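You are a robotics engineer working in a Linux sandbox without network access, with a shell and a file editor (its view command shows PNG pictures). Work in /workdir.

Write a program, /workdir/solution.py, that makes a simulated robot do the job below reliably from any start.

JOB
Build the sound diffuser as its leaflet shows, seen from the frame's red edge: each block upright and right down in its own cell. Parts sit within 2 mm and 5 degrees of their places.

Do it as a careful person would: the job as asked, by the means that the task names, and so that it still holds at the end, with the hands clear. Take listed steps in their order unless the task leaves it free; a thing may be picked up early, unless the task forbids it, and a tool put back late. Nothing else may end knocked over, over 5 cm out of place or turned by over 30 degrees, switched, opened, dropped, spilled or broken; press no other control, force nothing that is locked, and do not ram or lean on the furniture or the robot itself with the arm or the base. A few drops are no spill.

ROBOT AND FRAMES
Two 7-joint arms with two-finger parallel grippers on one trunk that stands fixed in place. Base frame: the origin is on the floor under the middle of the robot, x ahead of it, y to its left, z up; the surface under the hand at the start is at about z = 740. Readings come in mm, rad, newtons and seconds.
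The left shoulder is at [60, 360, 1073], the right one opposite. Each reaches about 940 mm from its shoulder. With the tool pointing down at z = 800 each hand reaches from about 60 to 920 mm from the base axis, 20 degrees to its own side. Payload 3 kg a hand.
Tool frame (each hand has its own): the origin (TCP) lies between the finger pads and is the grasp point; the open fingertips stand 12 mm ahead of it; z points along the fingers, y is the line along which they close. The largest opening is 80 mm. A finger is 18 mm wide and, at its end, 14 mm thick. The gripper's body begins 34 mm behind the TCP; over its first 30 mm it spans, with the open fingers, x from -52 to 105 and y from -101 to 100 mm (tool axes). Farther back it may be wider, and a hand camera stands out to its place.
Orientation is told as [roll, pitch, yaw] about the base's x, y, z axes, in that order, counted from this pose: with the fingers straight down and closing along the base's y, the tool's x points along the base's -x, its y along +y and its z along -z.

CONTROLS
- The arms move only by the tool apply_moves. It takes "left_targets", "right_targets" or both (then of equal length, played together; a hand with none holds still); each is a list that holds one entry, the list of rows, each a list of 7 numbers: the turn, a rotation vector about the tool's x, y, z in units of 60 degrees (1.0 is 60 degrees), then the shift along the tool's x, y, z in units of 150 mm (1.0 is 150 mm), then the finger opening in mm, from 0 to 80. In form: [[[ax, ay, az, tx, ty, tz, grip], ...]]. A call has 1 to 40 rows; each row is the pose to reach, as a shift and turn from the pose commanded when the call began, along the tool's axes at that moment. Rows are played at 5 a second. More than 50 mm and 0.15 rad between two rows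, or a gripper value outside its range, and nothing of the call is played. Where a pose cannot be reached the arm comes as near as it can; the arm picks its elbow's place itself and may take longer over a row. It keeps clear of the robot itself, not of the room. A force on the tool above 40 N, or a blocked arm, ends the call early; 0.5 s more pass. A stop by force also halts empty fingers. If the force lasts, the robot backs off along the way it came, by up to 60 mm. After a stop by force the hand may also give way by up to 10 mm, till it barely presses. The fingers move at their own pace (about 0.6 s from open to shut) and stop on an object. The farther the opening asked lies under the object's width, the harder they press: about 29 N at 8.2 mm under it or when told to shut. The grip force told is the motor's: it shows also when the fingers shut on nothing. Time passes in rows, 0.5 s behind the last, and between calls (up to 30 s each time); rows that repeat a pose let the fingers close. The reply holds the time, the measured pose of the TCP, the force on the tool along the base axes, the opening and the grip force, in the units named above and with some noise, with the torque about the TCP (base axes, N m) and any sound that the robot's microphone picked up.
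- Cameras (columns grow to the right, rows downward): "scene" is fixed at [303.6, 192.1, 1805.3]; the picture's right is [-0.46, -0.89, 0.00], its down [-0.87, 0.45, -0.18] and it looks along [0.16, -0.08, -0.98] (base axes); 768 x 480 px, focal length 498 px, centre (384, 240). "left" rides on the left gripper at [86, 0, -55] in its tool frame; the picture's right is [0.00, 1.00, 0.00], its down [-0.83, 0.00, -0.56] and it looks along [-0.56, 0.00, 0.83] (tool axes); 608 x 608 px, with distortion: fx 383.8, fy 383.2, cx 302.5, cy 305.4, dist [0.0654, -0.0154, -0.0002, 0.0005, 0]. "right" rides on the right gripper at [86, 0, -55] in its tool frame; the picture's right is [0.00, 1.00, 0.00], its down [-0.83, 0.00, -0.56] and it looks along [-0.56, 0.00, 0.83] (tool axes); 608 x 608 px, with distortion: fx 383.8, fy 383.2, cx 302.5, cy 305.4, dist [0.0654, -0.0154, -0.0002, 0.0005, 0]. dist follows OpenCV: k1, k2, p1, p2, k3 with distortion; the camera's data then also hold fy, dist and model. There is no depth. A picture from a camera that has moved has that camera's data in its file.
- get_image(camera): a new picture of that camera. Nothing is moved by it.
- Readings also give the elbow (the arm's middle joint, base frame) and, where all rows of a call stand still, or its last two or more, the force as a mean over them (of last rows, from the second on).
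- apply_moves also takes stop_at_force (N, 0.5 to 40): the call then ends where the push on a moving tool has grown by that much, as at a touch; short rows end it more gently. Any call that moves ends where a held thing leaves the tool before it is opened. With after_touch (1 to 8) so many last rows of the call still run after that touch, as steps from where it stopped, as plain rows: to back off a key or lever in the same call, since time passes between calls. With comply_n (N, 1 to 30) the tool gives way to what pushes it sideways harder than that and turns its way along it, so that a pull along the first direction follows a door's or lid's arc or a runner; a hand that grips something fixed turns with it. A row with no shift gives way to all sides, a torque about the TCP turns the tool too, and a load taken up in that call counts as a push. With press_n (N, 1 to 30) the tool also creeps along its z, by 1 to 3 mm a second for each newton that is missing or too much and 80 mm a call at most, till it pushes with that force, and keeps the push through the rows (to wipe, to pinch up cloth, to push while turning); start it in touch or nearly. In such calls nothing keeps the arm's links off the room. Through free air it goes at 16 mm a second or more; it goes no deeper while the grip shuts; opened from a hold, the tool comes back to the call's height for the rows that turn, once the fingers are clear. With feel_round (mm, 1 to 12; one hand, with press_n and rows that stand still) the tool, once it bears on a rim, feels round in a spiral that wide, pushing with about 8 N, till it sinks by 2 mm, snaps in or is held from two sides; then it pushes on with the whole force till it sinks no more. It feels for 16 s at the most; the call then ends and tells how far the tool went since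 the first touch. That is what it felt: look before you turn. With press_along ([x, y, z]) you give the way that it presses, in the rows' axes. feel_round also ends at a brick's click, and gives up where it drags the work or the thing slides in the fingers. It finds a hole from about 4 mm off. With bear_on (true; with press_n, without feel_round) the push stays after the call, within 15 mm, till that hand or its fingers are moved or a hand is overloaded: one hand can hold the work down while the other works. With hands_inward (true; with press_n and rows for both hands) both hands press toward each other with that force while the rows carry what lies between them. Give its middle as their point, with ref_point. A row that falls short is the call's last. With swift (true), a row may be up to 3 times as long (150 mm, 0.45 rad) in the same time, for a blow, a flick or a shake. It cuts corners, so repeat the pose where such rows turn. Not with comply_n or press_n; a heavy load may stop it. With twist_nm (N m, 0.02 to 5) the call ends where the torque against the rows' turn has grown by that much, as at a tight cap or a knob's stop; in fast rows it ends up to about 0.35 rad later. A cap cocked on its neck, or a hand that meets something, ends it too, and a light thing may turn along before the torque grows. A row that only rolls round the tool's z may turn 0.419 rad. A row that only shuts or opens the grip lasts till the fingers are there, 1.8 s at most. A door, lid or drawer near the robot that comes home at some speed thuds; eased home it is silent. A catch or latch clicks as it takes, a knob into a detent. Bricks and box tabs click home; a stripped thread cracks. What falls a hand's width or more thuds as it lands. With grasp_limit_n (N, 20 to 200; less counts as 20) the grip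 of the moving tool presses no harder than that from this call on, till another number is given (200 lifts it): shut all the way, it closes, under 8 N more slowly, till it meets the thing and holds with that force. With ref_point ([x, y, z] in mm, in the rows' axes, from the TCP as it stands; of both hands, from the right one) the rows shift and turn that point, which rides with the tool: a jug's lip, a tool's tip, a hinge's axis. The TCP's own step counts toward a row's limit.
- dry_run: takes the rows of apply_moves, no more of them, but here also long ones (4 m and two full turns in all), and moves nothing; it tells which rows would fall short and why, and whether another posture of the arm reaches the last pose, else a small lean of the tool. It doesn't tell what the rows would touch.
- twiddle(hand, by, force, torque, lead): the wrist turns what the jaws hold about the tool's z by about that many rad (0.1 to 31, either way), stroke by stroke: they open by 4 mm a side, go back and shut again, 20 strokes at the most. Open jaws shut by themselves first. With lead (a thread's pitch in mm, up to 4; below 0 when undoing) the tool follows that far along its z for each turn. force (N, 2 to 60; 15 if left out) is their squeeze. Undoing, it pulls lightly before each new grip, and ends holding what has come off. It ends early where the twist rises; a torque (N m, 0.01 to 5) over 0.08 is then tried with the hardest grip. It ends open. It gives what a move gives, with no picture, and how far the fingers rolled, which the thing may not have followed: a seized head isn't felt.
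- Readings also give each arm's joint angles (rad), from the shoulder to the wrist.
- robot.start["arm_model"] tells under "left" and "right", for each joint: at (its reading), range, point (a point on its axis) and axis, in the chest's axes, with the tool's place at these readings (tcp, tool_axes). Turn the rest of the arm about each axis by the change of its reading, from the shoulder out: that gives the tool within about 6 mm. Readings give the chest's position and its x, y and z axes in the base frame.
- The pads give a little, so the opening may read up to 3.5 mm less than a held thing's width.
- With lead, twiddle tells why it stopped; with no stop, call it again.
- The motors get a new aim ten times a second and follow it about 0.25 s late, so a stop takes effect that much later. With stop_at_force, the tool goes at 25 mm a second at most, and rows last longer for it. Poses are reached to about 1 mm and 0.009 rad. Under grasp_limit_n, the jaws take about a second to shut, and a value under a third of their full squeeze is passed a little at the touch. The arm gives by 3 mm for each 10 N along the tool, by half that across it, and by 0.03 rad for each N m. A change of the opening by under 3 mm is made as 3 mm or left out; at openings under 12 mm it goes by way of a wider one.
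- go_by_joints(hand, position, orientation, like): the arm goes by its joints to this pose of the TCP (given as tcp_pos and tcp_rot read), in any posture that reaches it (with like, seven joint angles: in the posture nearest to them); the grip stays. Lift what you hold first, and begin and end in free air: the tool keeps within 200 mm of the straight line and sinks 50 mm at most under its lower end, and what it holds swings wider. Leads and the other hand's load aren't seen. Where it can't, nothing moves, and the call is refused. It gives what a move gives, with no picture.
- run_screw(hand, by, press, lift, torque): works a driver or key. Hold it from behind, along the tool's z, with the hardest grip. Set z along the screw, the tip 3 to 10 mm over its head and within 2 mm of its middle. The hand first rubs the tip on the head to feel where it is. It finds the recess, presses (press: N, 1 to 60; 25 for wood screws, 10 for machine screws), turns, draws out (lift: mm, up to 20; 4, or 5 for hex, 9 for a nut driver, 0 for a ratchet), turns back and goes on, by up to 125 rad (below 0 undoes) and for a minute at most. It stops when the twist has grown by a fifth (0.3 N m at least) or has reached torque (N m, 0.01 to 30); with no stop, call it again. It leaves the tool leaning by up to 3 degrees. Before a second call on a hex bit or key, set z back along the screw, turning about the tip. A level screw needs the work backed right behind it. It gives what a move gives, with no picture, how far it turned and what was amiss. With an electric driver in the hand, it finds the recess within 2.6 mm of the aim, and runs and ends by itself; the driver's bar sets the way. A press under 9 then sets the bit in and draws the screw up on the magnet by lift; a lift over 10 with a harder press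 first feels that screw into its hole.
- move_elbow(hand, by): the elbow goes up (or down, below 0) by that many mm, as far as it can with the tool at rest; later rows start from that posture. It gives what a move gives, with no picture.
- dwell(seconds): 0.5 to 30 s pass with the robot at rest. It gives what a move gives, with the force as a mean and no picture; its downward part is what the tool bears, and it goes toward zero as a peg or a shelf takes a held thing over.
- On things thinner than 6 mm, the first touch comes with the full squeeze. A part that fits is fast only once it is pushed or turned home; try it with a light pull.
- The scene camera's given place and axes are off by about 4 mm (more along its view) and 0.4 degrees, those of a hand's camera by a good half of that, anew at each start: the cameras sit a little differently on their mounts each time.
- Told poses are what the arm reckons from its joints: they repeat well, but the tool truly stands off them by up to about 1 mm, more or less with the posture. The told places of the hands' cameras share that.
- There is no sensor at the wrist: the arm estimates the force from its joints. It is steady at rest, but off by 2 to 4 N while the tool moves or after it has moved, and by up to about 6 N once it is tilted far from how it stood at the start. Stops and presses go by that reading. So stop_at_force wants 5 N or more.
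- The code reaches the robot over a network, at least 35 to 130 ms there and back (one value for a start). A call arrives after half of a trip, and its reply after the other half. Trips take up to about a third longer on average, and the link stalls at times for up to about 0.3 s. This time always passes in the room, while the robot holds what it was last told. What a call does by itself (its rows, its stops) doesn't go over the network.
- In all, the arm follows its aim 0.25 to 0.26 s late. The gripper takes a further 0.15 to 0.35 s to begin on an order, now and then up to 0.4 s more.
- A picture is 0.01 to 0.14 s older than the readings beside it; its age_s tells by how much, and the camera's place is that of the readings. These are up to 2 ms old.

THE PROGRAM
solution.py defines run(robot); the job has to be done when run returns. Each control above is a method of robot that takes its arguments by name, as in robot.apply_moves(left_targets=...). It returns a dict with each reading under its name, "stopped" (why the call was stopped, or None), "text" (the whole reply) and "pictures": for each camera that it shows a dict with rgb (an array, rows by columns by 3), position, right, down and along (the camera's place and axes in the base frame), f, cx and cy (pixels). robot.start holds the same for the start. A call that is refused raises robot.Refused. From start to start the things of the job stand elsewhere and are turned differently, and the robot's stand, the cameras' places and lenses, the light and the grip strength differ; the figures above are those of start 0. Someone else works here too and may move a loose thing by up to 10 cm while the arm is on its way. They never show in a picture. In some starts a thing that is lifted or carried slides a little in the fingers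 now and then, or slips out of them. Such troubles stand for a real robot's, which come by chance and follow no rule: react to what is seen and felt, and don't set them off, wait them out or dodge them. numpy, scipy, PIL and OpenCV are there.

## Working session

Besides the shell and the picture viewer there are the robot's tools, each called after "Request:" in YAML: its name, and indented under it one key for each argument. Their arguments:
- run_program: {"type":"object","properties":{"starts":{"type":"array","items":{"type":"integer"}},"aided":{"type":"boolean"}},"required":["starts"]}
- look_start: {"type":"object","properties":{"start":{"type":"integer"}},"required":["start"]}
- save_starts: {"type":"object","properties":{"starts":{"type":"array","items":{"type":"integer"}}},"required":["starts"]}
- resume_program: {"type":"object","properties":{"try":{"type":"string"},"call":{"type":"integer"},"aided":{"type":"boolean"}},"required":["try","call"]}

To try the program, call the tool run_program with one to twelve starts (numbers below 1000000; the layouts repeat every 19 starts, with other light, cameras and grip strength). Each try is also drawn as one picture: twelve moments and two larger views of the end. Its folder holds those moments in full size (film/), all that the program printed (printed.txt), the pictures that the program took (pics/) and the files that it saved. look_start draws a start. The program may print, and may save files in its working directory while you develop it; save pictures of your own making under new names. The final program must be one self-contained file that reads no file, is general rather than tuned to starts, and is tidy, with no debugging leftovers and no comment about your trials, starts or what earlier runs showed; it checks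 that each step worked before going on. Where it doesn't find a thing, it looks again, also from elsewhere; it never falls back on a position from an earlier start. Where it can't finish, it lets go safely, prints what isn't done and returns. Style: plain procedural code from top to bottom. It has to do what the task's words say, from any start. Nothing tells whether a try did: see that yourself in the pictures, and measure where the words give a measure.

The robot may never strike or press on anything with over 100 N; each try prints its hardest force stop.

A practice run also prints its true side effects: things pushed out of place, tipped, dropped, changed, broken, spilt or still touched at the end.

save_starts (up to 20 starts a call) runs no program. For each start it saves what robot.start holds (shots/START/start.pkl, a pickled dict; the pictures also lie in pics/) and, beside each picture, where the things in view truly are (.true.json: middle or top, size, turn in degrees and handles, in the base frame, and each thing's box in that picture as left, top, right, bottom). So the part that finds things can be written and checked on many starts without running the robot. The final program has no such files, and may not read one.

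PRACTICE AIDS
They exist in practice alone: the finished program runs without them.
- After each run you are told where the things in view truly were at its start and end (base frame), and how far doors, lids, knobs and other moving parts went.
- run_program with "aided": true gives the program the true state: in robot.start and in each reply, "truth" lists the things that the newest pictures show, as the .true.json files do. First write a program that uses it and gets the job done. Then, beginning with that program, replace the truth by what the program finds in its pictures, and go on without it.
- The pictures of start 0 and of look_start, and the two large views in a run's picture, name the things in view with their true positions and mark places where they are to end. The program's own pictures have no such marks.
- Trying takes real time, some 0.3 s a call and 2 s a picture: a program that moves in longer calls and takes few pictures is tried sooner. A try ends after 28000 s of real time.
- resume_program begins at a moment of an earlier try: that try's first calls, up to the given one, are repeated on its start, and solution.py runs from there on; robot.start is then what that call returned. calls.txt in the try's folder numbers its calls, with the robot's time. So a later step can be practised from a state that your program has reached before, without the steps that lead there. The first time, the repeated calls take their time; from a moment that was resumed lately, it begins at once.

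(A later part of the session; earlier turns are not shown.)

```bash
cd /workdir; cat src/e_scene.py
```

```text
# ---------------------------------------------------------------- getting to know the table

def calibrate_hand(job, hand, frame):
    """Looks at the frame from close by and calibrates the hand's camera on it. Gives the frame's pose, or None."""
    side = HANDS[hand]
    views = [look_at(job, hand, apply(frame, [0, side * y, 0]), away, pitch, -side * yaw)
             for y, away, pitch, yaw in ((20, 250, 20, 0), (40, 230, 5, 50), (20, 250, 8, -25), (30, 240, -8, 10))]
    frame, mount, share = calibrate(views, frame, job["mount"][hand])
    log(job, "calibrated", hand, frame[:3, 3], Rotation.from_matrix(frame[:3, :3]).as_rotvec(degrees=True), share)  #DBG
    if share < 0.6:
        return None
    job["mount"][hand] = mount
    views = [{**view, "camera": view["tool"] @ mount} for view in views]
    job["cast"][hand] = job["cast"][hand] + colour_cast(views, frame)
    return frame


def find_frame(job):
    """Looks for the frame from one place after another and measures it with each hand. Tells whether that worked."""
    for hand, x, y in (("right", 560, -110), ("left", 560, 110), ("right", 680, -200), ("right", 450, -150),
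                       ("right", 560, -350), ("left", 600, 330), ("right", 600, -30)):
        rough = spot_frame(look_at(job, hand, np.array([x, y, TABLE_Z + 30]), 380, 12, 0))
        frames = [None] if rough is None else [calibrate_hand(job, each, rough) for each in HANDS]
        if all(frame is not None for frame in frames):
            job["frame"] = pose((frames[0][:3, 3] + frames[1][:3, 3]) / 2,
                                turn("z", heading(frames[0][:3, 0] + frames[1][:3, 0])))
            for each, frame in zip(HANDS, frames):
                job["correction"][each] = job["frame"] @ np.linalg.inv(frame)
                job["aim"][each] = job["correction"][each] @ job["aim"][each]
            return True
    return False


def read_leaflet(job):
    """Reads the plan till two views from different places agree. Notes the plan and where the leaflet stands."""
    readings = []
    for pitch, y in itertools.product((0, 10, -8), (-110, -30, -190, 50, 130, 220)):
        hand = "left" if apply(job["frame"], [0, y, 0])[1] > 30 else "right"
        reading = plan_in_view(look_at(job, hand, apply(job["frame"], [130, y, 10]), 290, pitch, 0))
        log(job, "leaflet", hand, y, pitch, reading and "".join(reading[0][cell][:2] for cell in CELLS))  #DBG
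        if reading is None:
            continue
        for earlier in readings:
            if earlier[0] == reading[0] and np.linalg.norm(earlier[1] - reading[1]) > 55:
                job["plan"] = reading[0]
                job["fixtures"].append(leaflet_box(earlier, reading))
                return True
        readings.append(reading)
    return False


def measure_mat(job, views):
    """The mat's front edge and its two sides in the frame's axes: how far its colour runs on from the frame."""
    grid = plane_grid((-400, -500), (-FRAME_HALF[0] - 10, 501), -FRAME_HEIGHT, 4.0)
    points = apply(job["frame"], grid)
    logs = np.array([np.where(hidden(view, points, [])[..., None], np.nan, sample(view["log"], project(view, points)))
                     for view in views])
    hues = logs - logs.mean(-1, keepdims=True)
    middle = grid.shape[1] // 2
    mat_hue = np.nanmedian(hues[:, -12:, middle - 25:middle + 25].reshape(-1, 3), 0)
    is_mat = (np.linalg.norm(hues - mat_hue, axis=-1) < 0.15).any(0)
    depth = np.cumprod(is_mat[::-1, middle - 30:middle + 30].mean(1) > 0.4).sum()
    across = is_mat[-max(depth, 1):].mean(0) > 0.3
    right, left = np.cumprod(across[middle::-1]).sum(), np.cumprod(across[middle:]).sum()
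    return grid[-1, 0, 0] + 2 - 4 * depth, 2.0 - 4 * right, 4 * left - 2.0


def note_fixtures(job, views):
    """Notes the table, the mat and the frame as boxes, and keeps the hands off what lies beside the mat."""
    frame = job["mat axes"] = job["frame"]
    front, right, left = job["mat"] = measure_mat(job, views)
    table, mat = -FRAME_HEIGHT - MAT_THICKNESS, -FRAME_HEIGHT
    job["ground"] = [box_between(frame, (-900, -900, table - 100), (900, 900, table)),
                     box_between(frame, (front, right, table), (FRAME_HALF[0] + 30, left, mat)), frame_box(frame)]
    job["fixtures"] += [box_between(frame, (front - 10, edge + side * 30, table), (300, side * 900, table + 50))
                        for edge, side in ((right, -1), (left, 1))]
    log(job, "mat", job["mat"])  #DBG


def cell_pose(frame, cell, colour):
    return frame @ pose(cell_middle(cell) + (HEIGHT[colour] / 2 - CELL_DEPTH) * UP)


def cell_of(job, block):
    """The cell in which the block stands upright and right down, or None."""
    for cell in CELLS:
        if distance(block["pose"], cell_pose(job["frame"], cell, block["colour"])) < 4 and lean(block["pose"]) < 4:
            return cell
    return None


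def is_built_in(job, block):
    return job["plan"].get(cell_of(job, block)) == block["colour"]


def open_cells(job):
    built = [cell_of(job, block) for block in job["blocks"] if is_built_in(job, block)]
    return [cell for cell in CELLS if cell not in built]


def other_boxes(job, block):
    return [box_of(other) for other in job["blocks"] if other is not block]


def hiding_boxes(job, block):
    """What may hide a part of the block: the other blocks and the frame."""
    return other_boxes(job, block) + job["ground"][2:]


def missing(job, colour):
    return list(job["plan"].values()).count(colour) - sum(block["colour"] == colour for block in job["blocks"])


def is_known(job, block):
    return any(other is block for other in job["blocks"])


def without(job, block):
    """The job as it would be with that block gone."""
    return {**job, "blocks": [other for other in job["blocks"] if other is not block]}


def forget(job, block):
    job["blocks"] = without(job, block)["blocks"]


def settled(job, matrix, colour):
    """The pose with a face flat on the table, the mat or the frame, or None if the block doesn't rest that way."""
    axis = np.abs(matrix[2, :3]).argmax()
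    up = matrix[:3, axis] * np.sign(matrix[2, axis])
    levels = job["frame"][2, 3] - np.array([0, CELL_DEPTH, FRAME_HEIGHT, FRAME_HEIGHT + MAT_THICKNESS])
    offsets = levels + half_size(colour)[axis] - matrix[2, 3]
    offset = offsets[np.abs(offsets).argmin()]
    if up[2] < np.cos(np.radians(4)) or abs(offset) > 3:
        return None
    return pose(matrix[:3, 3] + offset * UP, Rotation.from_rotvec(np.cross(up, UP)).as_matrix() @ matrix[:3, :3])


def refit(job, block, views, reaches=(6, 4, 2.5, 2), turning=0.2):
    """The block as the views have it, with its "share" of fitting edges, less what it lacks of its colour.

    It may turn by about that many rad, but a block that rests flat is kept flat.
    """
    colour, others = block["colour"], hiding_boxes(job, block)
    start, spread = settled(job, block["pose"], colour), [4] * 3 + [0.75 * turning] * 3
    if start is None:
        start = block["pose"]
    else:
        vertical = np.abs(start[2, :3]) > 0.7
        spread = np.r_[np.where(vertical, 0.05, 5), np.where(vertical, turning, 0.001)]
    matrix, share = fit_box(views, start, half_size(colour), others, spread, reaches)
    seen = {"colour": colour, "pose": matrix}
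    return {**seen, "share": share - max(0.6 - (colour_share(views, seen, others) or 0), 0)}


def is_near_cube(block):
    return abs(HEIGHT[block["colour"]] - SIDE) < 5


def rolled(block, axis):
    """The block in the same place, but with what was that axis of it as its own z."""
    return {**block, "pose": block["pose"] @ pose(rotation=np.roll(np.eye(3), 2 - axis, 1))}


def look_closely(job, target, pitch, yaws):
    """A view of the target with the hand, the distance and the yaw that are easiest and clear of the fixtures."""
    def awkwardness(choice):
        hand, *aspect = choice
        tool = outlook(job, hand, *aspect)
        is_clear = clearance(hand_and_load(tool, OPEN, []), job["fixtures"]) > 20
        return not is_clear, min(strain(job, hand, tool), 100) + 2 * (hand != job["hand"]) + aspect[1] / 20

    return look_at(job, *min(itertools.product(HANDS, [target], (220, 300, 380), [pitch], yaws), key=awkwardness))


def look_from_above(job, block):
    """Looks straight down on a block. Tells whether it is there.

    For a near cube that rests flat, this view also shows which way up it is.
    """
    view = look_closely(job, block["pose"][:3, 3], PLUMB, (0, -50, 50, -100, 100))
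    rest = without(job, block)
    seen = refit(rest, block, [view])
    may_roll = is_near_cube(block) and settled(job, block["pose"], block["colour"]) is not None
    if may_roll:
        seen = refit(rest, rolled(seen, short_axis(view, *box_of(seen), hiding_boxes(job, block))), [view])
    log(job, "  above", show(seen), seen["pose"][:3, 3] - block["pose"][:3, 3])  #DBG
    is_there = seen["share"] + block["share"] > 1.2
    if is_there and may_roll:
        block["pose"] = seen["pose"]
    return is_there


def is_possible(job, block):
    """Whether the block rests on something without being inside it.

    It may dip into the frame if it leans or is in a cell, and it may have pushed other blocks aside a little.
    """
    *floors, frame = job["ground"]
    to_floors, to_frame, to_blocks = (clearance([box_of(block)], boxes)
                                      for boxes in (floors, [frame], other_boxes(job, block)))
    in_cell = any(distance(block["pose"], cell_pose(job["frame"], cell, block["colour"])) < 4 for cell in CELLS)
    may_dip = in_cell or settled(job, block["pose"], block["colour"]) is None
    is_borne = min(to_floors, to_frame, to_blocks) < 4
    return is_borne and to_floors > -3 and to_blocks > -6 and to_frame > -3 - CELL_DEPTH * may_dip


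def fitted_freely(job, views, colour, guesses):
    """Blocks of this colour, fitted in any stance from each of the guessed poses."""
    half, others = half_size(colour), hiding_boxes(job, None)
    poses = [fit_box(views, guess, half, others, [5, 5, 5, 0.2, 0.2, 0.2], (8, 6, 4, 2.5))[0] for guess in guesses]
    return sorted((refit(job, {"colour": colour, "pose": matrix}, views, (3, 2)) for matrix in poses),
                  key=lambda block: -block["share"])


def standing_blocks(job, views, hull, corner, colour):
    """Fitted guesses for blocks of this colour that stand upright on the table, the mat or the frame."""
    stances, blocks = [turn("z", yaw) for yaw in np.arange(0, 90, 7.5)], []
    for floor in job["ground"]:
        guesses = hull_guesses(hull, colour, stances, highest(floor) + HEIGHT[colour] / 2 - corner[2, 3])
        for guess in itertools.islice(guesses, missing(job, colour) + 3):
            matrix, _ = fit_box(views, corner @ guess, half_size(colour), hiding_boxes(job, None),
                                [5, 5, 0.5, 0.01, 0.01, 0.2], (8, 6, 4, 2.5))
            blocks.append(refit(job, {"colour": colour, "pose": matrix}, views, (3, 2)))
    return blocks


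def fallen_blocks(job, views, hull, corner, colour):
    """Fitted guesses for blocks of this colour in any stance, or in an open cell."""
    others = hiding_boxes(job, None)
    stances = [turn("zyz", [spin, tilt, yaw]) for tilt in range(0, 91, 15) for spin in (0, 30, 60)
               for yaw in np.linspace(0, 360, int(24 * np.sin(np.radians(tilt))) + 1, endpoint=False)]
    rough = ({"colour": colour, "pose": corner @ guess} for guess in hull_guesses(hull, colour, stances, None))
    borne = (block for block in rough if clearance([box_of(block)], job["ground"] + others) < 12)
    guesses = [guess for block in itertools.islice(borne, missing(job, colour) + 3)
               for guess in snap_to_edges(views, block, others)]
    guesses += [cell_pose(job["frame"], cell, colour) for cell in open_cells(job)]
    blocks = fitted_freely(job, views, colour, guesses)
    return blocks + [refit(job, rolled(block, axis), views) for block in blocks[:5] if is_near_cube(block)
                     for axis in (0, 1)]


def is_same_place(first, second):
    """Whether two poses agree, whichever axis is which."""
    return distance(first, second) < 5 and np.abs(first[:3, :3].T @ second[:3, :3]).max(0).min() > 0.985


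def add_missing_blocks(job, views):
    """Searches the views for the missing blocks: the likely stances and places first, and the clear finds first."""
    front, right, left = job["mat"]
    on_mat, on_table = ((front - 8, right - 8), (FRAME_HALF[0] + 70, left + 8)), ((-330, -460), (260, 460))
    refuted = []
    for search, (low, high), least_share in ((standing_blocks, on_table, SURE), (fallen_blocks, on_mat, SURE),
                                             (standing_blocks, on_table, 0.6), (fallen_blocks, on_table, 0.55)):
        colours = [colour for colour in HEIGHT if missing(job, colour) > 0]
        if not colours:
            break
        corner = job["mat axes"] @ pose([*low, -30])
        hull = colour_hull(views, corner, [*np.subtract(high, low), 210], job["blocks"], job["fixtures"][0])
        found = [block for colour in colours for block in search(job, views, hull, corner, colour)]
        for block in sorted(found, key=lambda block: (is_near_cube(block), -block["share"])):
            if (block["share"] < least_share or missing(job, block["colour"]) <= 0 or not is_possible(job, block)
                    or any(is_same_place(block["pose"], place) for place in refuted)):
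                continue
            if (block["share"] >= SURE and not is_near_cube(block)) or look_from_above(job, block):
                job["blocks"].append({**block, "moves": 0})
                log(job, "  found", show(block), search is fallen_blocks)  #DBG
            else:
                refuted.append(block["pose"])


def follow_frame(job, views):
    """Measures the frame anew. If it has been pushed, the blocks in its cells have gone along."""
    old, built = job["frame"], [block for block in job["blocks"] if is_built_in(job, block)]

    def match(view, placed, reach):
        boxes = [(placed @ np.linalg.inv(old) @ box, half) for box, half in map(box_of, built)]
        return match_frame(view, placed, boxes, reach)

    for guess in itertools.chain([old], map(spot_frame, views[-6:] if open_cells(job) else [])):
        if guess is None:
            continue
        frame, share = fit_edges(views, pose([*guess[:2, 3], old[2, 3]], guess[:3, :3]), match,
                                 [20, 20, 0.001, 1e-5, 1e-5, 0.2], (20, 14, 9, 6, 4, 2.5, 2))
        log(job, "  FRAME" if share < 0.5 or distance(frame, old) + 2 * angle_between(frame, old) > 2.5 else "  still", share, frame[:3, 3] - old[:3, 3], angle_between(frame, old))  #DBG
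        if share < 0.4:
            continue
        if distance(frame, old) + 2 * angle_between(frame, old) > 2.5:
            job["frame"], job["ground"][2] = frame, frame_box(frame)
            for block in built:
                block["pose"] = frame @ np.linalg.inv(old) @ block["pose"]
        return


def check_seat(job, block, views):
    """Forgets a built-in block whose cell doesn't show its colour, and corrects one that clearly stands askew."""
    others = hiding_boxes(job, block)
    share = colour_share(views, block, others)
    if share is None:
        return
    seated = refit(job, block, views)
    if not open_cells(job): log(job, "  seated", block["colour"], share, seated["share"])  #DBG
    if share < 0.4:
        log(job, "  seated block gone", show(block), share)  #DBG
        forget(job, block)
    elif seated["share"] < 0.6:
        askew = fitted_freely(without(job, block), views, block["colour"], snap_to_edges(views, block, others))[0]
        log(job, "  askew?", show(seated), show(askew))  #DBG
        if askew["share"] > 0.8 and not is_near_cube(block):
            log(job, "  seated block gone askew", show(askew))  #DBG
            block.update(askew, moves=0)


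def update_blocks(job, views):
    """Drops the blocks that are no longer where they were, and adds those that the views show anew.

    A block in its cell may only be covered by one that isn't found yet, so those in the cells are checked last.
    """
    for block in [block for block in job["blocks"] if not is_built_in(job, block)]:
        block.update(refit(job, block, views))
        if block["share"] < 0.6:
            forget(job, block)
    add_missing_blocks(job, views)
    if len(job["blocks"]) == len(CELLS):
        for block in [block for block in job["blocks"] if is_built_in(job, block)]:
            check_seat(job, block, views)
        add_missing_blocks(job, views)


def survey(job):
    """Looks over the table from both sides, and from other places while a block is missing.

    Close looks come first: at where a block was lost, or down into the frame once it is full.
    """
    views = []
    if "lost at" in job:
        target = np.r_[job.pop("lost at")[:2], job["frame"][2, 3]]
        views = [look_closely(job, target, pitch, yaws)
                 for pitch, yaws in ((0, (50, 75)), (PLUMB, (0, -50, 50)), (0, (-50, -75)))]
    elif not open_cells(job):
        views = [look_closely(job, apply(job["frame"], [0, y, 60]), PLUMB, (0,)) for y in (-85, 0, 85)]
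    for outlooks in (((-120, 90, 400, 18, 0), (-150, 220, 400, 23, 0), (-20, 290, 400, 12, 0)),
                     ((-200, 60, 300, 25, 30), (-180, 280, 300, 5, -30), (20, 200, 300, 25, 20), (10, 40, 280, 25, 0)),
                     ((-110, 170, 280, 25, -20), (-240, 320, 330, 20, 20), (60, 320, 330, 25, -20),
                      (70, 90, 330, 10, 30))):
        for hand in sorted(HANDS, key=lambda hand: hand != job["hand"]):
            side = HANDS[hand]
            views += [look_at(job, hand, apply(job["frame"], [x, side * y, -FRAME_HEIGHT]), away, pitch, -side * yaw)
                      for x, y, away, pitch, yaw in outlooks]
        if not job["ground"]:
            note_fixtures(job, views)
        keep_state(job, "survey", len(views))  #DBG
        follow_frame(job, views)
        update_blocks(job, views)
        log(job, "survey", len(views), {colour: missing(job, colour) for colour in HEIGHT})  #DBG
        if len(job["blocks"]) == len(CELLS):
            break
```

```bash
cd /workdir; cat src/f_plan.py src/g_act.py src/h_run.py
```

```text
# ---------------------------------------------------------------- choosing what to move, and how

def has_fallen(job, block):
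    """Whether the block lies, leans, or stands on or in the frame where it doesn't belong."""
    is_raised = lowest(box_of(block)) > job["frame"][2, 3] - FRAME_HEIGHT + 4
    return not is_built_in(job, block) and (lean(block["pose"]) > 4 or is_raised)


def grasps_for(job, block):
    """Poses of the tool in the block's own axes, and what speaks against each. A fallen block may be taken anywhere."""
    top = HEIGHT[block["colour"]] / 2
    holds = [(tilt, 0, top - depth) for tilt in (0, -8, 8, -15, 15, -30, 30) for depth in (11, 7, 2)]
    sides = [turn("xz", [end, side]) for end in (0, 180) for side in range(0, 360, 90)]
    if has_fallen(job, block):
        holds += itertools.product(range(-105, 106, 15), (-19, -14, -7, 0, 7, 14, 19),
                                   {top - 4, top - 11, max(top - 33, 0), 0})
        sides = QUARTER_TURNS if is_near_cube(block) else sides
    tools = np.array([pose([x, 0, z], turn("y", tilt) @ TOOL_DOWN) for tilt, x, z in holds])
    pads = tools[:, :3, 3] + 2 * tools[:, :3, 2]
    insets = np.minimum(SIDE / 2 - np.abs(pads[:, 0]), top - np.abs(pads[:, 2]))
    costs = np.maximum(13 - insets, 0) ** 2 / 10 + 6 * np.maximum(4 - insets, 0)
    tools, costs = tools[insets > 1], costs[insets > 1]
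    return np.concatenate([pose(rotation=side) @ tools for side in sides]), np.tile(costs, len(sides))


def strain(job, hand, tools):
    """How awkward each pose of the tool is for the arm; infinite where it is out of the question."""
    side = HANDS[hand]
    stretches = np.array([stretch(job, hand, pose(height * UP) @ tools) for height in (0, 70, 140)])
    longest, shortest = stretches.max(0), stretches.min(0)
    yaw, tilt = yaw_of(tools), np.degrees(np.arccos(np.clip(-tools[..., 2, 2], -1, 1)))
    twist = side * (heading(tools[..., :3, 3] - job["shoulder"][hand]) - yaw)
    cost = (np.abs(yaw) / 50 + tilt / 6 + np.maximum(tilt - 45, 0) / 3
            + np.maximum(longest - 640, 0) / 10 + np.maximum(230 - shortest, 0) / 5)
    for failed in job["failed"]:
        cost = cost + 15 * (distance(tools, failed) < 12) * (np.abs(tools - failed)[..., :3, :3].max((-1, -2)) < 0.15)
    possible = ((tilt < 65) & (np.abs(tools[..., 2, 1]) < 0.6) & (twist > -105) & (twist < 150) & (np.abs(yaw) < 150)
                & (longest < FULL_STRETCH) & (shortest > 205) & (side * tools[..., 1, 3] > -360))
    return np.where(possible, cost, np.inf)


def swept(boxes, direction):
    """The boxes, again and again on their way up in that direction."""
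    return [(shifted(box, height * direction), half) for height in (0, 15, 35, 70, 120) for box, half in boxes]


def blockers(job, block, place, grasp, margin=2.0):
    """The ids of the blocks that keep the hand from getting down to the block at that place and up again with it.

    None if something else is in the way.
    """
    tool, box = place @ grasp, (place, half_size(block["colour"]))
    hand = hand_and_load(tool, AJAR, [])
    fixtures = [fixture for fixture in job["fixtures"] if clearance([box], [fixture]) > -15]
    if (clearance(hand, [box] + job["ground"]) < margin
            or clearance(swept(body_boxes(tool), way_up(tool)), fixtures) < margin):
        return None
    boxes = other_boxes(job, None)
    allowed = -2.0 + np.minimum(gaps_to([box], boxes), 0) * (place is block["pose"])
    in_the_way = (gaps_to(swept(hand, way_up(tool)), boxes) < margin) | (gaps_to(swept([box], UP), boxes) < allowed)
    return frozenset(id(other) for other in itertools.compress(job["blocks"], in_the_way) if other is not block)


def can_follow(job, hand, way):
    """Asks the robot whether the arm can follow these poses from where it is."""
    make_room_for(job, hand)
    rows = [row_for(np.linalg.inv(job["aim"][hand]) @ tool, job["grip"][hand]) for tool in way]
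    reply = job["robot"].dry_run(**{hand + "_targets": [rows]})
    if "short" in reply["text"]: log(job, "dry run", hand, way[3][:3, 3], way[-1][:3, 3], reply["text"][:200])  #DBG
    return "fall short" not in reply["text"]


def is_in_reach(job, hand, block, grasp, goal):
    """Whether the arm can go to the block and on with it to the goal."""
    take, leave = block["pose"] @ grasp, goal @ grasp
    carry = route({**job, "held": block}, take, leave, [(np.linalg.inv(grasp), half_size(block["colour"]))])
    return can_follow(job, hand, route(job, job["aim"][hand], take, []) + [take] + carry + [leave])


def transfers_for(job, wishes):
    """The ways to bring a block to one of its goals, easiest first, from wishes of (block, goals, their costs).

    Each is given as (hand, block, grasp, goal), with the blocks that bar it. A barred way is left out if only some
    of those blocks bar an easier one.
    """
    corners = np.concatenate([apply(box, body_points(half, 0)) for box, half in hand_and_load(np.eye(4), AJAR, [])])
    options = []
    for (block, goals, goal_costs), hand in itertools.product(wishes, HANDS):
        grasps, grasp_costs = grasps_for(job, block)
        taking = grasp_costs + strain(job, hand, block["pose"] @ grasps) + (hand != job["hand"])
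        for k in np.flatnonzero(np.isfinite(taking)):
            tools = goals @ grasps[k]
            is_above_mat = (tools[:, 2, :3] @ corners.T).min(1) + tools[:, 2, 3] > job["frame"][2, 3] - FRAME_HEIGHT + 2
            costs = np.where(is_above_mat, taking[k] + goal_costs + strain(job, hand, tools), np.inf)
            options += [(costs[n], hand, block, k, grasps[k], goals[n]) for n in np.flatnonzero(np.isfinite(costs))]
    at_start, groups = {}, []
    for _, hand, block, k, grasp, goal in sorted(options, key=lambda option: option[0]):
        if (id(block), k) not in at_start:
            at_start[id(block), k] = blockers(job, block, block["pose"], grasp)
        first = at_start[id(block), k]
        if first is None or any(group <= first for group in groups):
            continue
        second = blockers(job, block, goal, grasp)
        if second is not None and not any(group <= first | second for group in groups):
            groups += [first | second] if first | second else []
            yield (hand, block, grasp, goal), first | second


def best_transfer(job, wishes):
    """The easiest transfer that nothing bars and that the arm can follow, or None."""
    free = (transfer for transfer, group in transfers_for(job, wishes) if not group)
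    return next((transfer for transfer in itertools.islice(free, 60) if is_in_reach(job, *transfer)), None)


def into_cells(job, colour):
    """Wishes for the loose blocks of a colour.

    Blocks and cells pair up from right to left, which suits the arms. Those near the frame go first, to clear the way.
    """
    blocks = sorted((block for block in job["blocks"] if block["colour"] == colour and not is_built_in(job, block)),
                    key=lambda block: block["pose"][1, 3])
    seats = sorted((cell_pose(job["frame"], cell, colour) for cell in open_cells(job) if job["plan"][cell] == colour),
                   key=lambda seat: seat[1, 3])
    turns = [pose(rotation=turn("xz", [end, side])) for end in (0, 180) for side in range(0, 360, 90)]
    goals, ranks = np.array([seat @ each for seat in seats for each in turns]), np.repeat(range(len(seats)), len(turns))
    return [(block, goals, 4.0 * np.abs(ranks - rank) + (distance(block["pose"], job["frame"]) - 250) / 25)
            for rank, block in enumerate(blocks)]


def onto_mat(job, block, may_lie=False, keep_clear=()):
    """The wish to have a block upright on a roomy spot of the mat that both hands reach; with may_lie, or else lying.

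    With boxes to keep clear, it is set aside: out of them, and toward the mat's sides.
    """
    front, right, left = job["mat"]
    half = half_size(block["colour"])
    own = plane_grid((front + 50, right + 35), (30, left - 30), -FRAME_HEIGHT, 30.0).reshape(-1, 3)
    spots = apply(job["mat axes"], own)
    taken = [box[:3, 3] for box, _ in other_boxes(job, block)]
    taken += [apply(job["frame"], cell_middle(cell)) for cell in CELLS]
    room = np.linalg.norm((spots[:, None] - taken)[..., :2], axis=-1).min(1)
    if keep_clear:
        is_clear = gaps_to(keep_clear, [(pose(spot + half[2] * UP, job["frame"][:3, :3]), half) for spot in spots]) > 8
        costs = np.where(is_clear, np.maximum(100 - room, 0) / 3 + np.maximum(240 - np.abs(own[:, 1]), 0) / 20, np.inf)
    else:
        tools = np.array([pose(spot + 100 * UP, TOOL_DOWN) for spot in spots])
        costs = (np.maximum(200 - room, 0)
                 + np.maximum(np.max([stretch(job, hand, tools) for hand in HANDS], 0) - 560, 0)) / 8
    costs[room < 65] = np.inf
    goals = []
    for k, stance in itertools.product(np.argsort(costs)[:20], job["frame"][:3, :3] @ QUARTER_TURNS):
        is_lying = abs(stance[2, 2]) < 0.5
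        if may_lie or not is_lying:
            goal = pose(spots[k] + (np.abs(stance[2]) @ half) * UP, stance)
            goals.append((goal, 5 + costs[k] + is_lying * (40 + 5 * abs(stance[0, 2]))))
    return (block, *(np.array(column) for column in zip(*goals)))


def spare_place(job, hand, block, hold):
    """A pose on the mat in which the block can be set down as it is held, or None."""
    _, goals, costs = onto_mat(job, block, True)
    grasp, load = np.linalg.inv(hold), [(hold, half_size(block["colour"]))]
    costs = costs + strain(job, hand, goals @ grasp)
    for goal in goals[np.argsort(costs)[:np.isfinite(costs).sum()]]:
        if (blockers(job, block, goal, grasp) == frozenset()
                and can_follow(job, hand, route(job, job["aim"][hand], goal @ grasp, load) + [goal @ grasp])):
            return goal
    return None


def first_wishes(job, wishes, stay, keep_clear=(), depth=3):
    """The wishes, if nothing bars one of them; else the wish for the first move that clears the way; else None.

    stay holds the ids of the blocks that aren't to be set aside.
    """
    barred = []
    for transfer, group in transfers_for(job, wishes):
        if not group:
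            return wishes
        if depth and not group & stay:
            barred.append((transfer, [block for block in job["blocks"] if id(block) in group]))
    barred.sort(key=lambda each: sum(1 + is_built_in(job, block) for block in each[1]))
    for (_, block, grasp, goal), group in barred[:2 * depth]:
        load = [(np.linalg.inv(grasp), half_size(block["colour"]))]
        space = list(keep_clear)
        for tool in (block["pose"] @ grasp, goal @ grasp):
            space += swept(hand_and_load(tool, AJAR, load), way_up(tool))
        after, steps = job, []
        for other in sorted(group, key=lambda other: -highest(box_of(other))):
            wish = onto_mat(after, other, has_fallen(job, other), space)
            steps.append(first_wishes(after, [wish], stay | {id(block)}, space, depth - 1))
            after = without(after, other)
            if steps[-1] is None:
                break
        else:
            return steps[0]
    return None


def transfer_toward(job, wishes, stay):
    """A transfer that fulfils one of the wishes, or the first one that it takes to clear the way for that; or None."""
    return best_transfer(job, first_wishes(job, wishes, stay) or [])


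def next_transfer(job, colour):
    """The next move toward setting in a block of this colour, or None.

    What has just fallen comes first, and only for that a block may come out of its cell again.
    """
    wishes = into_cells(job, colour)
    loose = [block for block, _, _ in wishes]
    direct = [wish for wish in wishes if lean(wish[0]["pose"]) <= 4]
    worn = {id(block) for block in job["blocks"] if block["moves"] > 5}
    for block in job["blocks"]:
        if has_fallen(job, block) and not block["moves"]:
            straight_in = [wish for wish in direct if wish[0] is block]
            transfer = transfer_toward(job, [onto_mat(job, block, True)] + straight_in, worn)
            if transfer:
                return transfer
    stay = worn | {id(block) for block in job["blocks"] if is_built_in(job, block)}
    fallen = [block for block in loose if has_fallen(job, block) and id(block) not in worn]
    movable = [block for block in loose if block["moves"] < 1 + 2 * has_fallen(job, block)]
    return (best_transfer(job, direct)
            or transfer_toward(job, direct + [onto_mat(job, block) for block in fallen], stay)
            or transfer_toward(job, [onto_mat(job, block, True) for block in movable], stay))


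# ---------------------------------------------------------------- taking and setting down

def is_holding(job, hand):
    return abs(job["reading"][hand + "_grip_width"] - SIDE) < 4


def feel_to(job, hand, goals, step=20.0):
    """Moves slowly and stops at a touch. Tells whether the tool arrived without one."""
    return move(job, hand, goals, step, stop_at_force=TOUCH)


def let_go(job, hand):
    """Opens the fingers, unless they have shut on nothing, and rises clear of everything."""
    if job["reading"][hand + "_grip_width"] > 5:
        set_grip(job, hand, AJAR)
    job["held"] = None
    move(job, hand, [raised(job["aim"][hand], [], free_level(job))])
    lift_elbow(job, hand)


def look_again(job, hand, block, is_between_fingers=False):
    """Measures a block anew from where the hand is. Tells whether it is still there, as far as can be seen.

    Between the fingers only one face of it may show, which tells little of how it is turned.
    """
    view = take_view(job, hand)
    if colour_share([view], block, hiding_boxes(job, block)) is None:
        log(job, "  hidden")  #DBG
        return True
    turning, least_share = (0.01, 0.25) if is_between_fingers else (0.2, 0.45)
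    seen = refit(job, block, [view], (10, 6, 4, 2.5, 2), turning)
    log(job, "  look", show(seen), seen["pose"][:3, 3] - block["pose"][:3, 3])  #DBG
    if seen["share"] < least_share:
        keep_state(job, "look", block)  #DBG
        forget(job, block)
        return False
    block.update(seen)
    return True


def take(job, hand, block, grasp):
    """Goes down to the block and grips it, looking before each step. Gives its pose in the tool's axes, or None."""
    planned = block["pose"]
    job["grip"][hand] = AJAR
    if not travel(job, hand, planned @ grasp, []):
        job["failed"].append(planned @ grasp)
        return None
    for attempt in range(5):
        if not look_again(job, hand, block, attempt > 0):
            return None
        if distance(block["pose"], planned) > 8 or angle_between(block["pose"], planned) > 12:
            return None
        tool, wanted = tool_pose(job, hand), block["pose"] @ grasp
        if attempt and distance(tool, wanted) < 0.7 + 0.8 * attempt and angle_between(tool, wanted) < 2:
            set_grip(job, hand, SHUT)
            log(job, "  grip", job["reading"][hand + "_grip_width"], job["reading"][hand + "_grip_force"], (np.linalg.inv(tool) @ wanted)[:3, 3])  #DBG
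            if is_holding(job, hand):
                return pose((np.linalg.inv(tool) @ wanted)[:3, 3] * [1, 0, 1]) @ np.linalg.inv(grasp)
            break
        if not feel_to(job, hand, [wanted @ np.linalg.inv(tool) @ job["aim"][hand]]):
            job["failed"].append(wanted)
            break
    forget(job, block)
    return None


def loosen(job, hand, block):
    """Rights a held block that leans in a cell: wedged there, it would take the frame up with it."""
    axis = block["pose"][:3, 2] * np.sign(block["pose"][2, 2])
    foot = block["pose"][:3, 3] - axis * HEIGHT[block["colour"]] / 2
    middles = apply(job["frame"], [cell_middle(cell) - CELL_DEPTH / 2 * UP for cell in CELLS])
    if 3 < lean(block["pose"]) < 30 and np.linalg.norm(middles - foot, axis=1).min() < 9:
        log(job, "  FRAME loosen", show(block))  #DBG
        feel_to(job, hand, [nudge([*foot, *np.cross(axis, UP)]) @ pose(-foot) @ job["aim"][hand]], 3.0)


def measure_hold(job, hand, block, hold):
    """The block's pose in the tool's axes, and the view that shows it.

    The block is taken to have slid or swung in the fingers only where that fits the picture clearly better.
    """
    view, half, others = take_view(job, hand), half_size(block["colour"]), hiding_boxes(job, block)
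    across, lengthwise = np.abs(hold[1, :3]) > 0.7, np.arange(3) == np.abs(hold[2, :3]).argmax()
    firm = np.r_[np.where(lengthwise, 0.05, 1), np.where(across, 0.01, 0.005)]
    loose = np.r_[np.where(across, 0.5, 5), np.where(across, 0.1, 0.01)]
    matrix, share = fit_box([view], view["tool"] @ hold, half, others, firm)
    first = share  #DBG
    for swing, sink in itertools.product((0, -6, 6, -14, 14, -25, 25, -40, 40, -55, 55), (0, 5, 10, 15)):
        guess = shifted(view["tool"] @ pose(rotation=turn("y", swing)) @ hold, -sink * UP)
        other, other_share = fit_box([view], guess, half, others, loose, (10, 6, 4, 2.5, 2))
        if other_share - 0.12 > max(share, 0.3):
            matrix, share = other, other_share - 0.12
        if share > 0.65:
            break
    seen = np.linalg.inv(view["tool"]) @ matrix
    log(job, "  hold", first, "SLID" if share != first else "", other_share, swing, sink, seen[:3, 3] - hold[:3, 3], Rotation.from_matrix(seen[:3, :3] @ hold[:3, :3].T).as_rotvec(degrees=True))  #DBG
    return seen, view


def line_up(job, hand, block, hold, goal):
    """Brings the block's foot to where it is in the goal pose, making up for what the arm lags behind.

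    Each correction ends going down, as the way into the cell does, so that the lag stays the same.
    """
    foot = [0, 0, -np.sign(goal[2, 2]) * HEIGHT[block["colour"]] / 2]
    aim = goal @ np.linalg.inv(hold)
    for _ in range(4):
        if not feel_to(job, hand, [shifted(aim, 5 * UP), aim], 3.0):
            break
        error = (apply(goal, foot) - apply(tool_pose(job, hand) @ hold, foot)) * [1, 1, 0]
        log(job, "    line up", error)  #DBG
        if np.abs(error).max() < 0.45:
            break
        aim = shifted(aim, 0.8 * error)


def lower(job, hand, hold, goal):
    """Lowers the held block till it bears. Tells how far above the goal it is then."""
    for _ in range(2):
        feel_to(job, hand, [shifted(job["aim"][hand], (goal[2, 3] - 9 - (job["aim"][hand] @ hold)[2, 3]) * UP)], 2.5)
        above = (tool_pose(job, hand) @ hold)[2, 3] - goal[2, 3]
        log(job, "  down", (tool_pose(job, hand) @ hold)[:3, 3] - goal[:3, 3], job["reading"][hand + "_ft_force"])  #DBG
        if not 2 < above < CELL_DEPTH - 3:
            break
    return above


def set_down(job, hand, block, hold, goal):
    """Carries the held block to the goal and lowers it till it rests there. Tells whether it does, and the hold.

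    A block that lands on the cell's rim is lifted and tried again a little to the side.
    """
    half = half_size(block["colour"])
    in_cell = cell_of(job, {**block, "pose": goal}) is not None
    if not travel(job, hand, goal @ np.linalg.inv(hold), [(hold, half)]) or not is_holding(job, hand):
        return False, hold
    hold, view = measure_hold(job, hand, block, hold)
    grasp = np.linalg.inv(hold)
    if blockers(job, block, goal, grasp, -2.0) != frozenset() or not travel(job, hand, goal @ grasp, [(hold, half)]):
        return False, hold
    rim, target = CELL_DEPTH * in_cell, goal
    for offset in SEARCH_OFFSETS if in_cell else SEARCH_OFFSETS[:2]:
        feel_to(job, hand, [shifted(target, (rim + 7) * UP) @ np.linalg.inv(hold)])
        if not is_holding(job, hand):
            break
        hold, view = measure_hold(job, hand, block, hold)
        if in_cell:
            frame, share = fit_frame(view, job["frame"], other_boxes(job, block) + [(view["tool"] @ hold, half)])
            target = frame @ np.linalg.inv(job["frame"]) @ goal if share > 0.3 else goal
            log(job, "  frame", round(share, 2), target[:3, 3] - goal[:3, 3], offset)  #DBG
            line_up(job, hand, block, hold, shifted(target, [*offset, rim + 2]))
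        if not is_holding(job, hand):
            break
        above = lower(job, hand, hold, target)
        if above <= (2 if in_cell else 6):
            return is_holding(job, hand), hold
        move(job, hand, [shifted(job["aim"][hand], 7 * UP)])
        if above > rim + 5 and offset != (0, 0):
            break
    return False, hold


def put_down_here(job, hand):
    """Lowers a block that is still held till it bears, and lets go."""
    if job["held"] is not None and is_holding(job, hand):
        feel_to(job, hand, [shifted(job["aim"][hand], -300 * UP)])
    job["lost at"] = tool_pose(job, hand)[:3, 3]
    let_go(job, hand)


def transfer_block(job, hand, block, grasp, goal):
    """Moves one block to its goal, or failing that onto the mat. Tells whether the table is then as expected."""
    job["hand"] = hand
    hold = take(job, hand, block, grasp)
    if hold is None:
        let_go(job, hand)
        return is_known(job, block)
    job["held"], origin = block, block["pose"]
    loosen(job, hand, block)
    for attempt in range(4):
        is_down, hold = set_down(job, hand, block, hold, goal)
        if is_down or not is_holding(job, hand):
            break
        job["failed"].append(goal @ np.linalg.inv(hold))
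        spare = spare_place(job, hand, block, hold)
        goal = origin if spare is None else spare
        log(job, "  FALLBACK", spare is not None, goal[:3, 3], lean(goal))  #DBG
    if not is_down:
        put_down_here(job, hand)
        forget(job, block)
        return False
    let_go(job, hand)
    block.update(pose=goal, moves=block["moves"] + 1)
    may_lie = is_near_cube(block) and (lean(origin) > 4 or attempt > 0)
    if look_again(job, hand, block) and may_lie and not look_from_above(job, block):
        forget(job, block)
    return is_known(job, block) and attempt == 0


# ---------------------------------------------------------------- the job

def build(job):
    """Does the leaflet's steps in their order. Gives the reason why it couldn't go on, or None."""
    if not find_frame(job):
        return "the frame wasn't found"
    if not read_leaflet(job):
        return "the leaflet's plan couldn't be read"
    survey(job)
    just_surveyed = True
    for _ in range(4 * len(CELLS)):
        wanted = {job["plan"][cell] for cell in open_cells(job)}
        colour = next((colour for colour in HEIGHT if colour in wanted), None)
        transfer = colour and next_transfer(job, colour)
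        if not transfer and just_surveyed:
            return colour and f"no {colour} block was found that a hand can take and set in"
        if transfer:  #DBG
            log(job, "TRANSFER", transfer[0], show(transfer[1]), "grasp", transfer[2][:3, 3], "yaw", round(yaw_of(transfer[1]["pose"] @ transfer[2])), "tilt", round(lean(transfer[2])), "to", cell_of(job, {**transfer[1], "pose": transfer[3]}) or (transfer[3][:3, 3], round(lean(transfer[3]))), round(yaw_of(transfer[3] @ transfer[2])))  #DBG
        just_surveyed = not (transfer and transfer_block(job, *transfer))
        if just_surveyed:
            survey(job)
    return "too many moves failed"


def run(robot):
    job = {"robot": robot, "reading": robot.start, "hand": "left", "held": None, "plan": {},
           "blocks": [], "ground": [], "fixtures": [], "failed": []}
    job["shoulder"] = {hand: np.add(robot.start["chest position"], robot.start["arm_model"][hand]["point"][0])
                       for hand in HANDS}
    job["correction"] = {hand: np.eye(4) for hand in HANDS}
    job["aim"] = {hand: tool_pose(job, hand) for hand in HANDS}
    job["grip"] = {hand: OPEN for hand in HANDS}
    job["mount"] = {hand: np.linalg.inv(job["aim"][hand]) @ camera_pose(robot.start["pictures"][hand])
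                    for hand in HANDS}
    job["cast"] = {hand: np.zeros(3) for hand in HANDS}
    try:
        trouble = build(job)
    except robot.Refused as refusal:
        trouble = f"the robot refused a call ({refusal})"
        put_down_here(job, job["hand"])
    for hand in HANDS:
        park(job, hand)
    if trouble:
        print(f"Not finished: {trouble}. Cells still to fill, as (row from the red edge, column from the right):",
              open_cells(job))
    else:
        print("The diffuser is built.")
```

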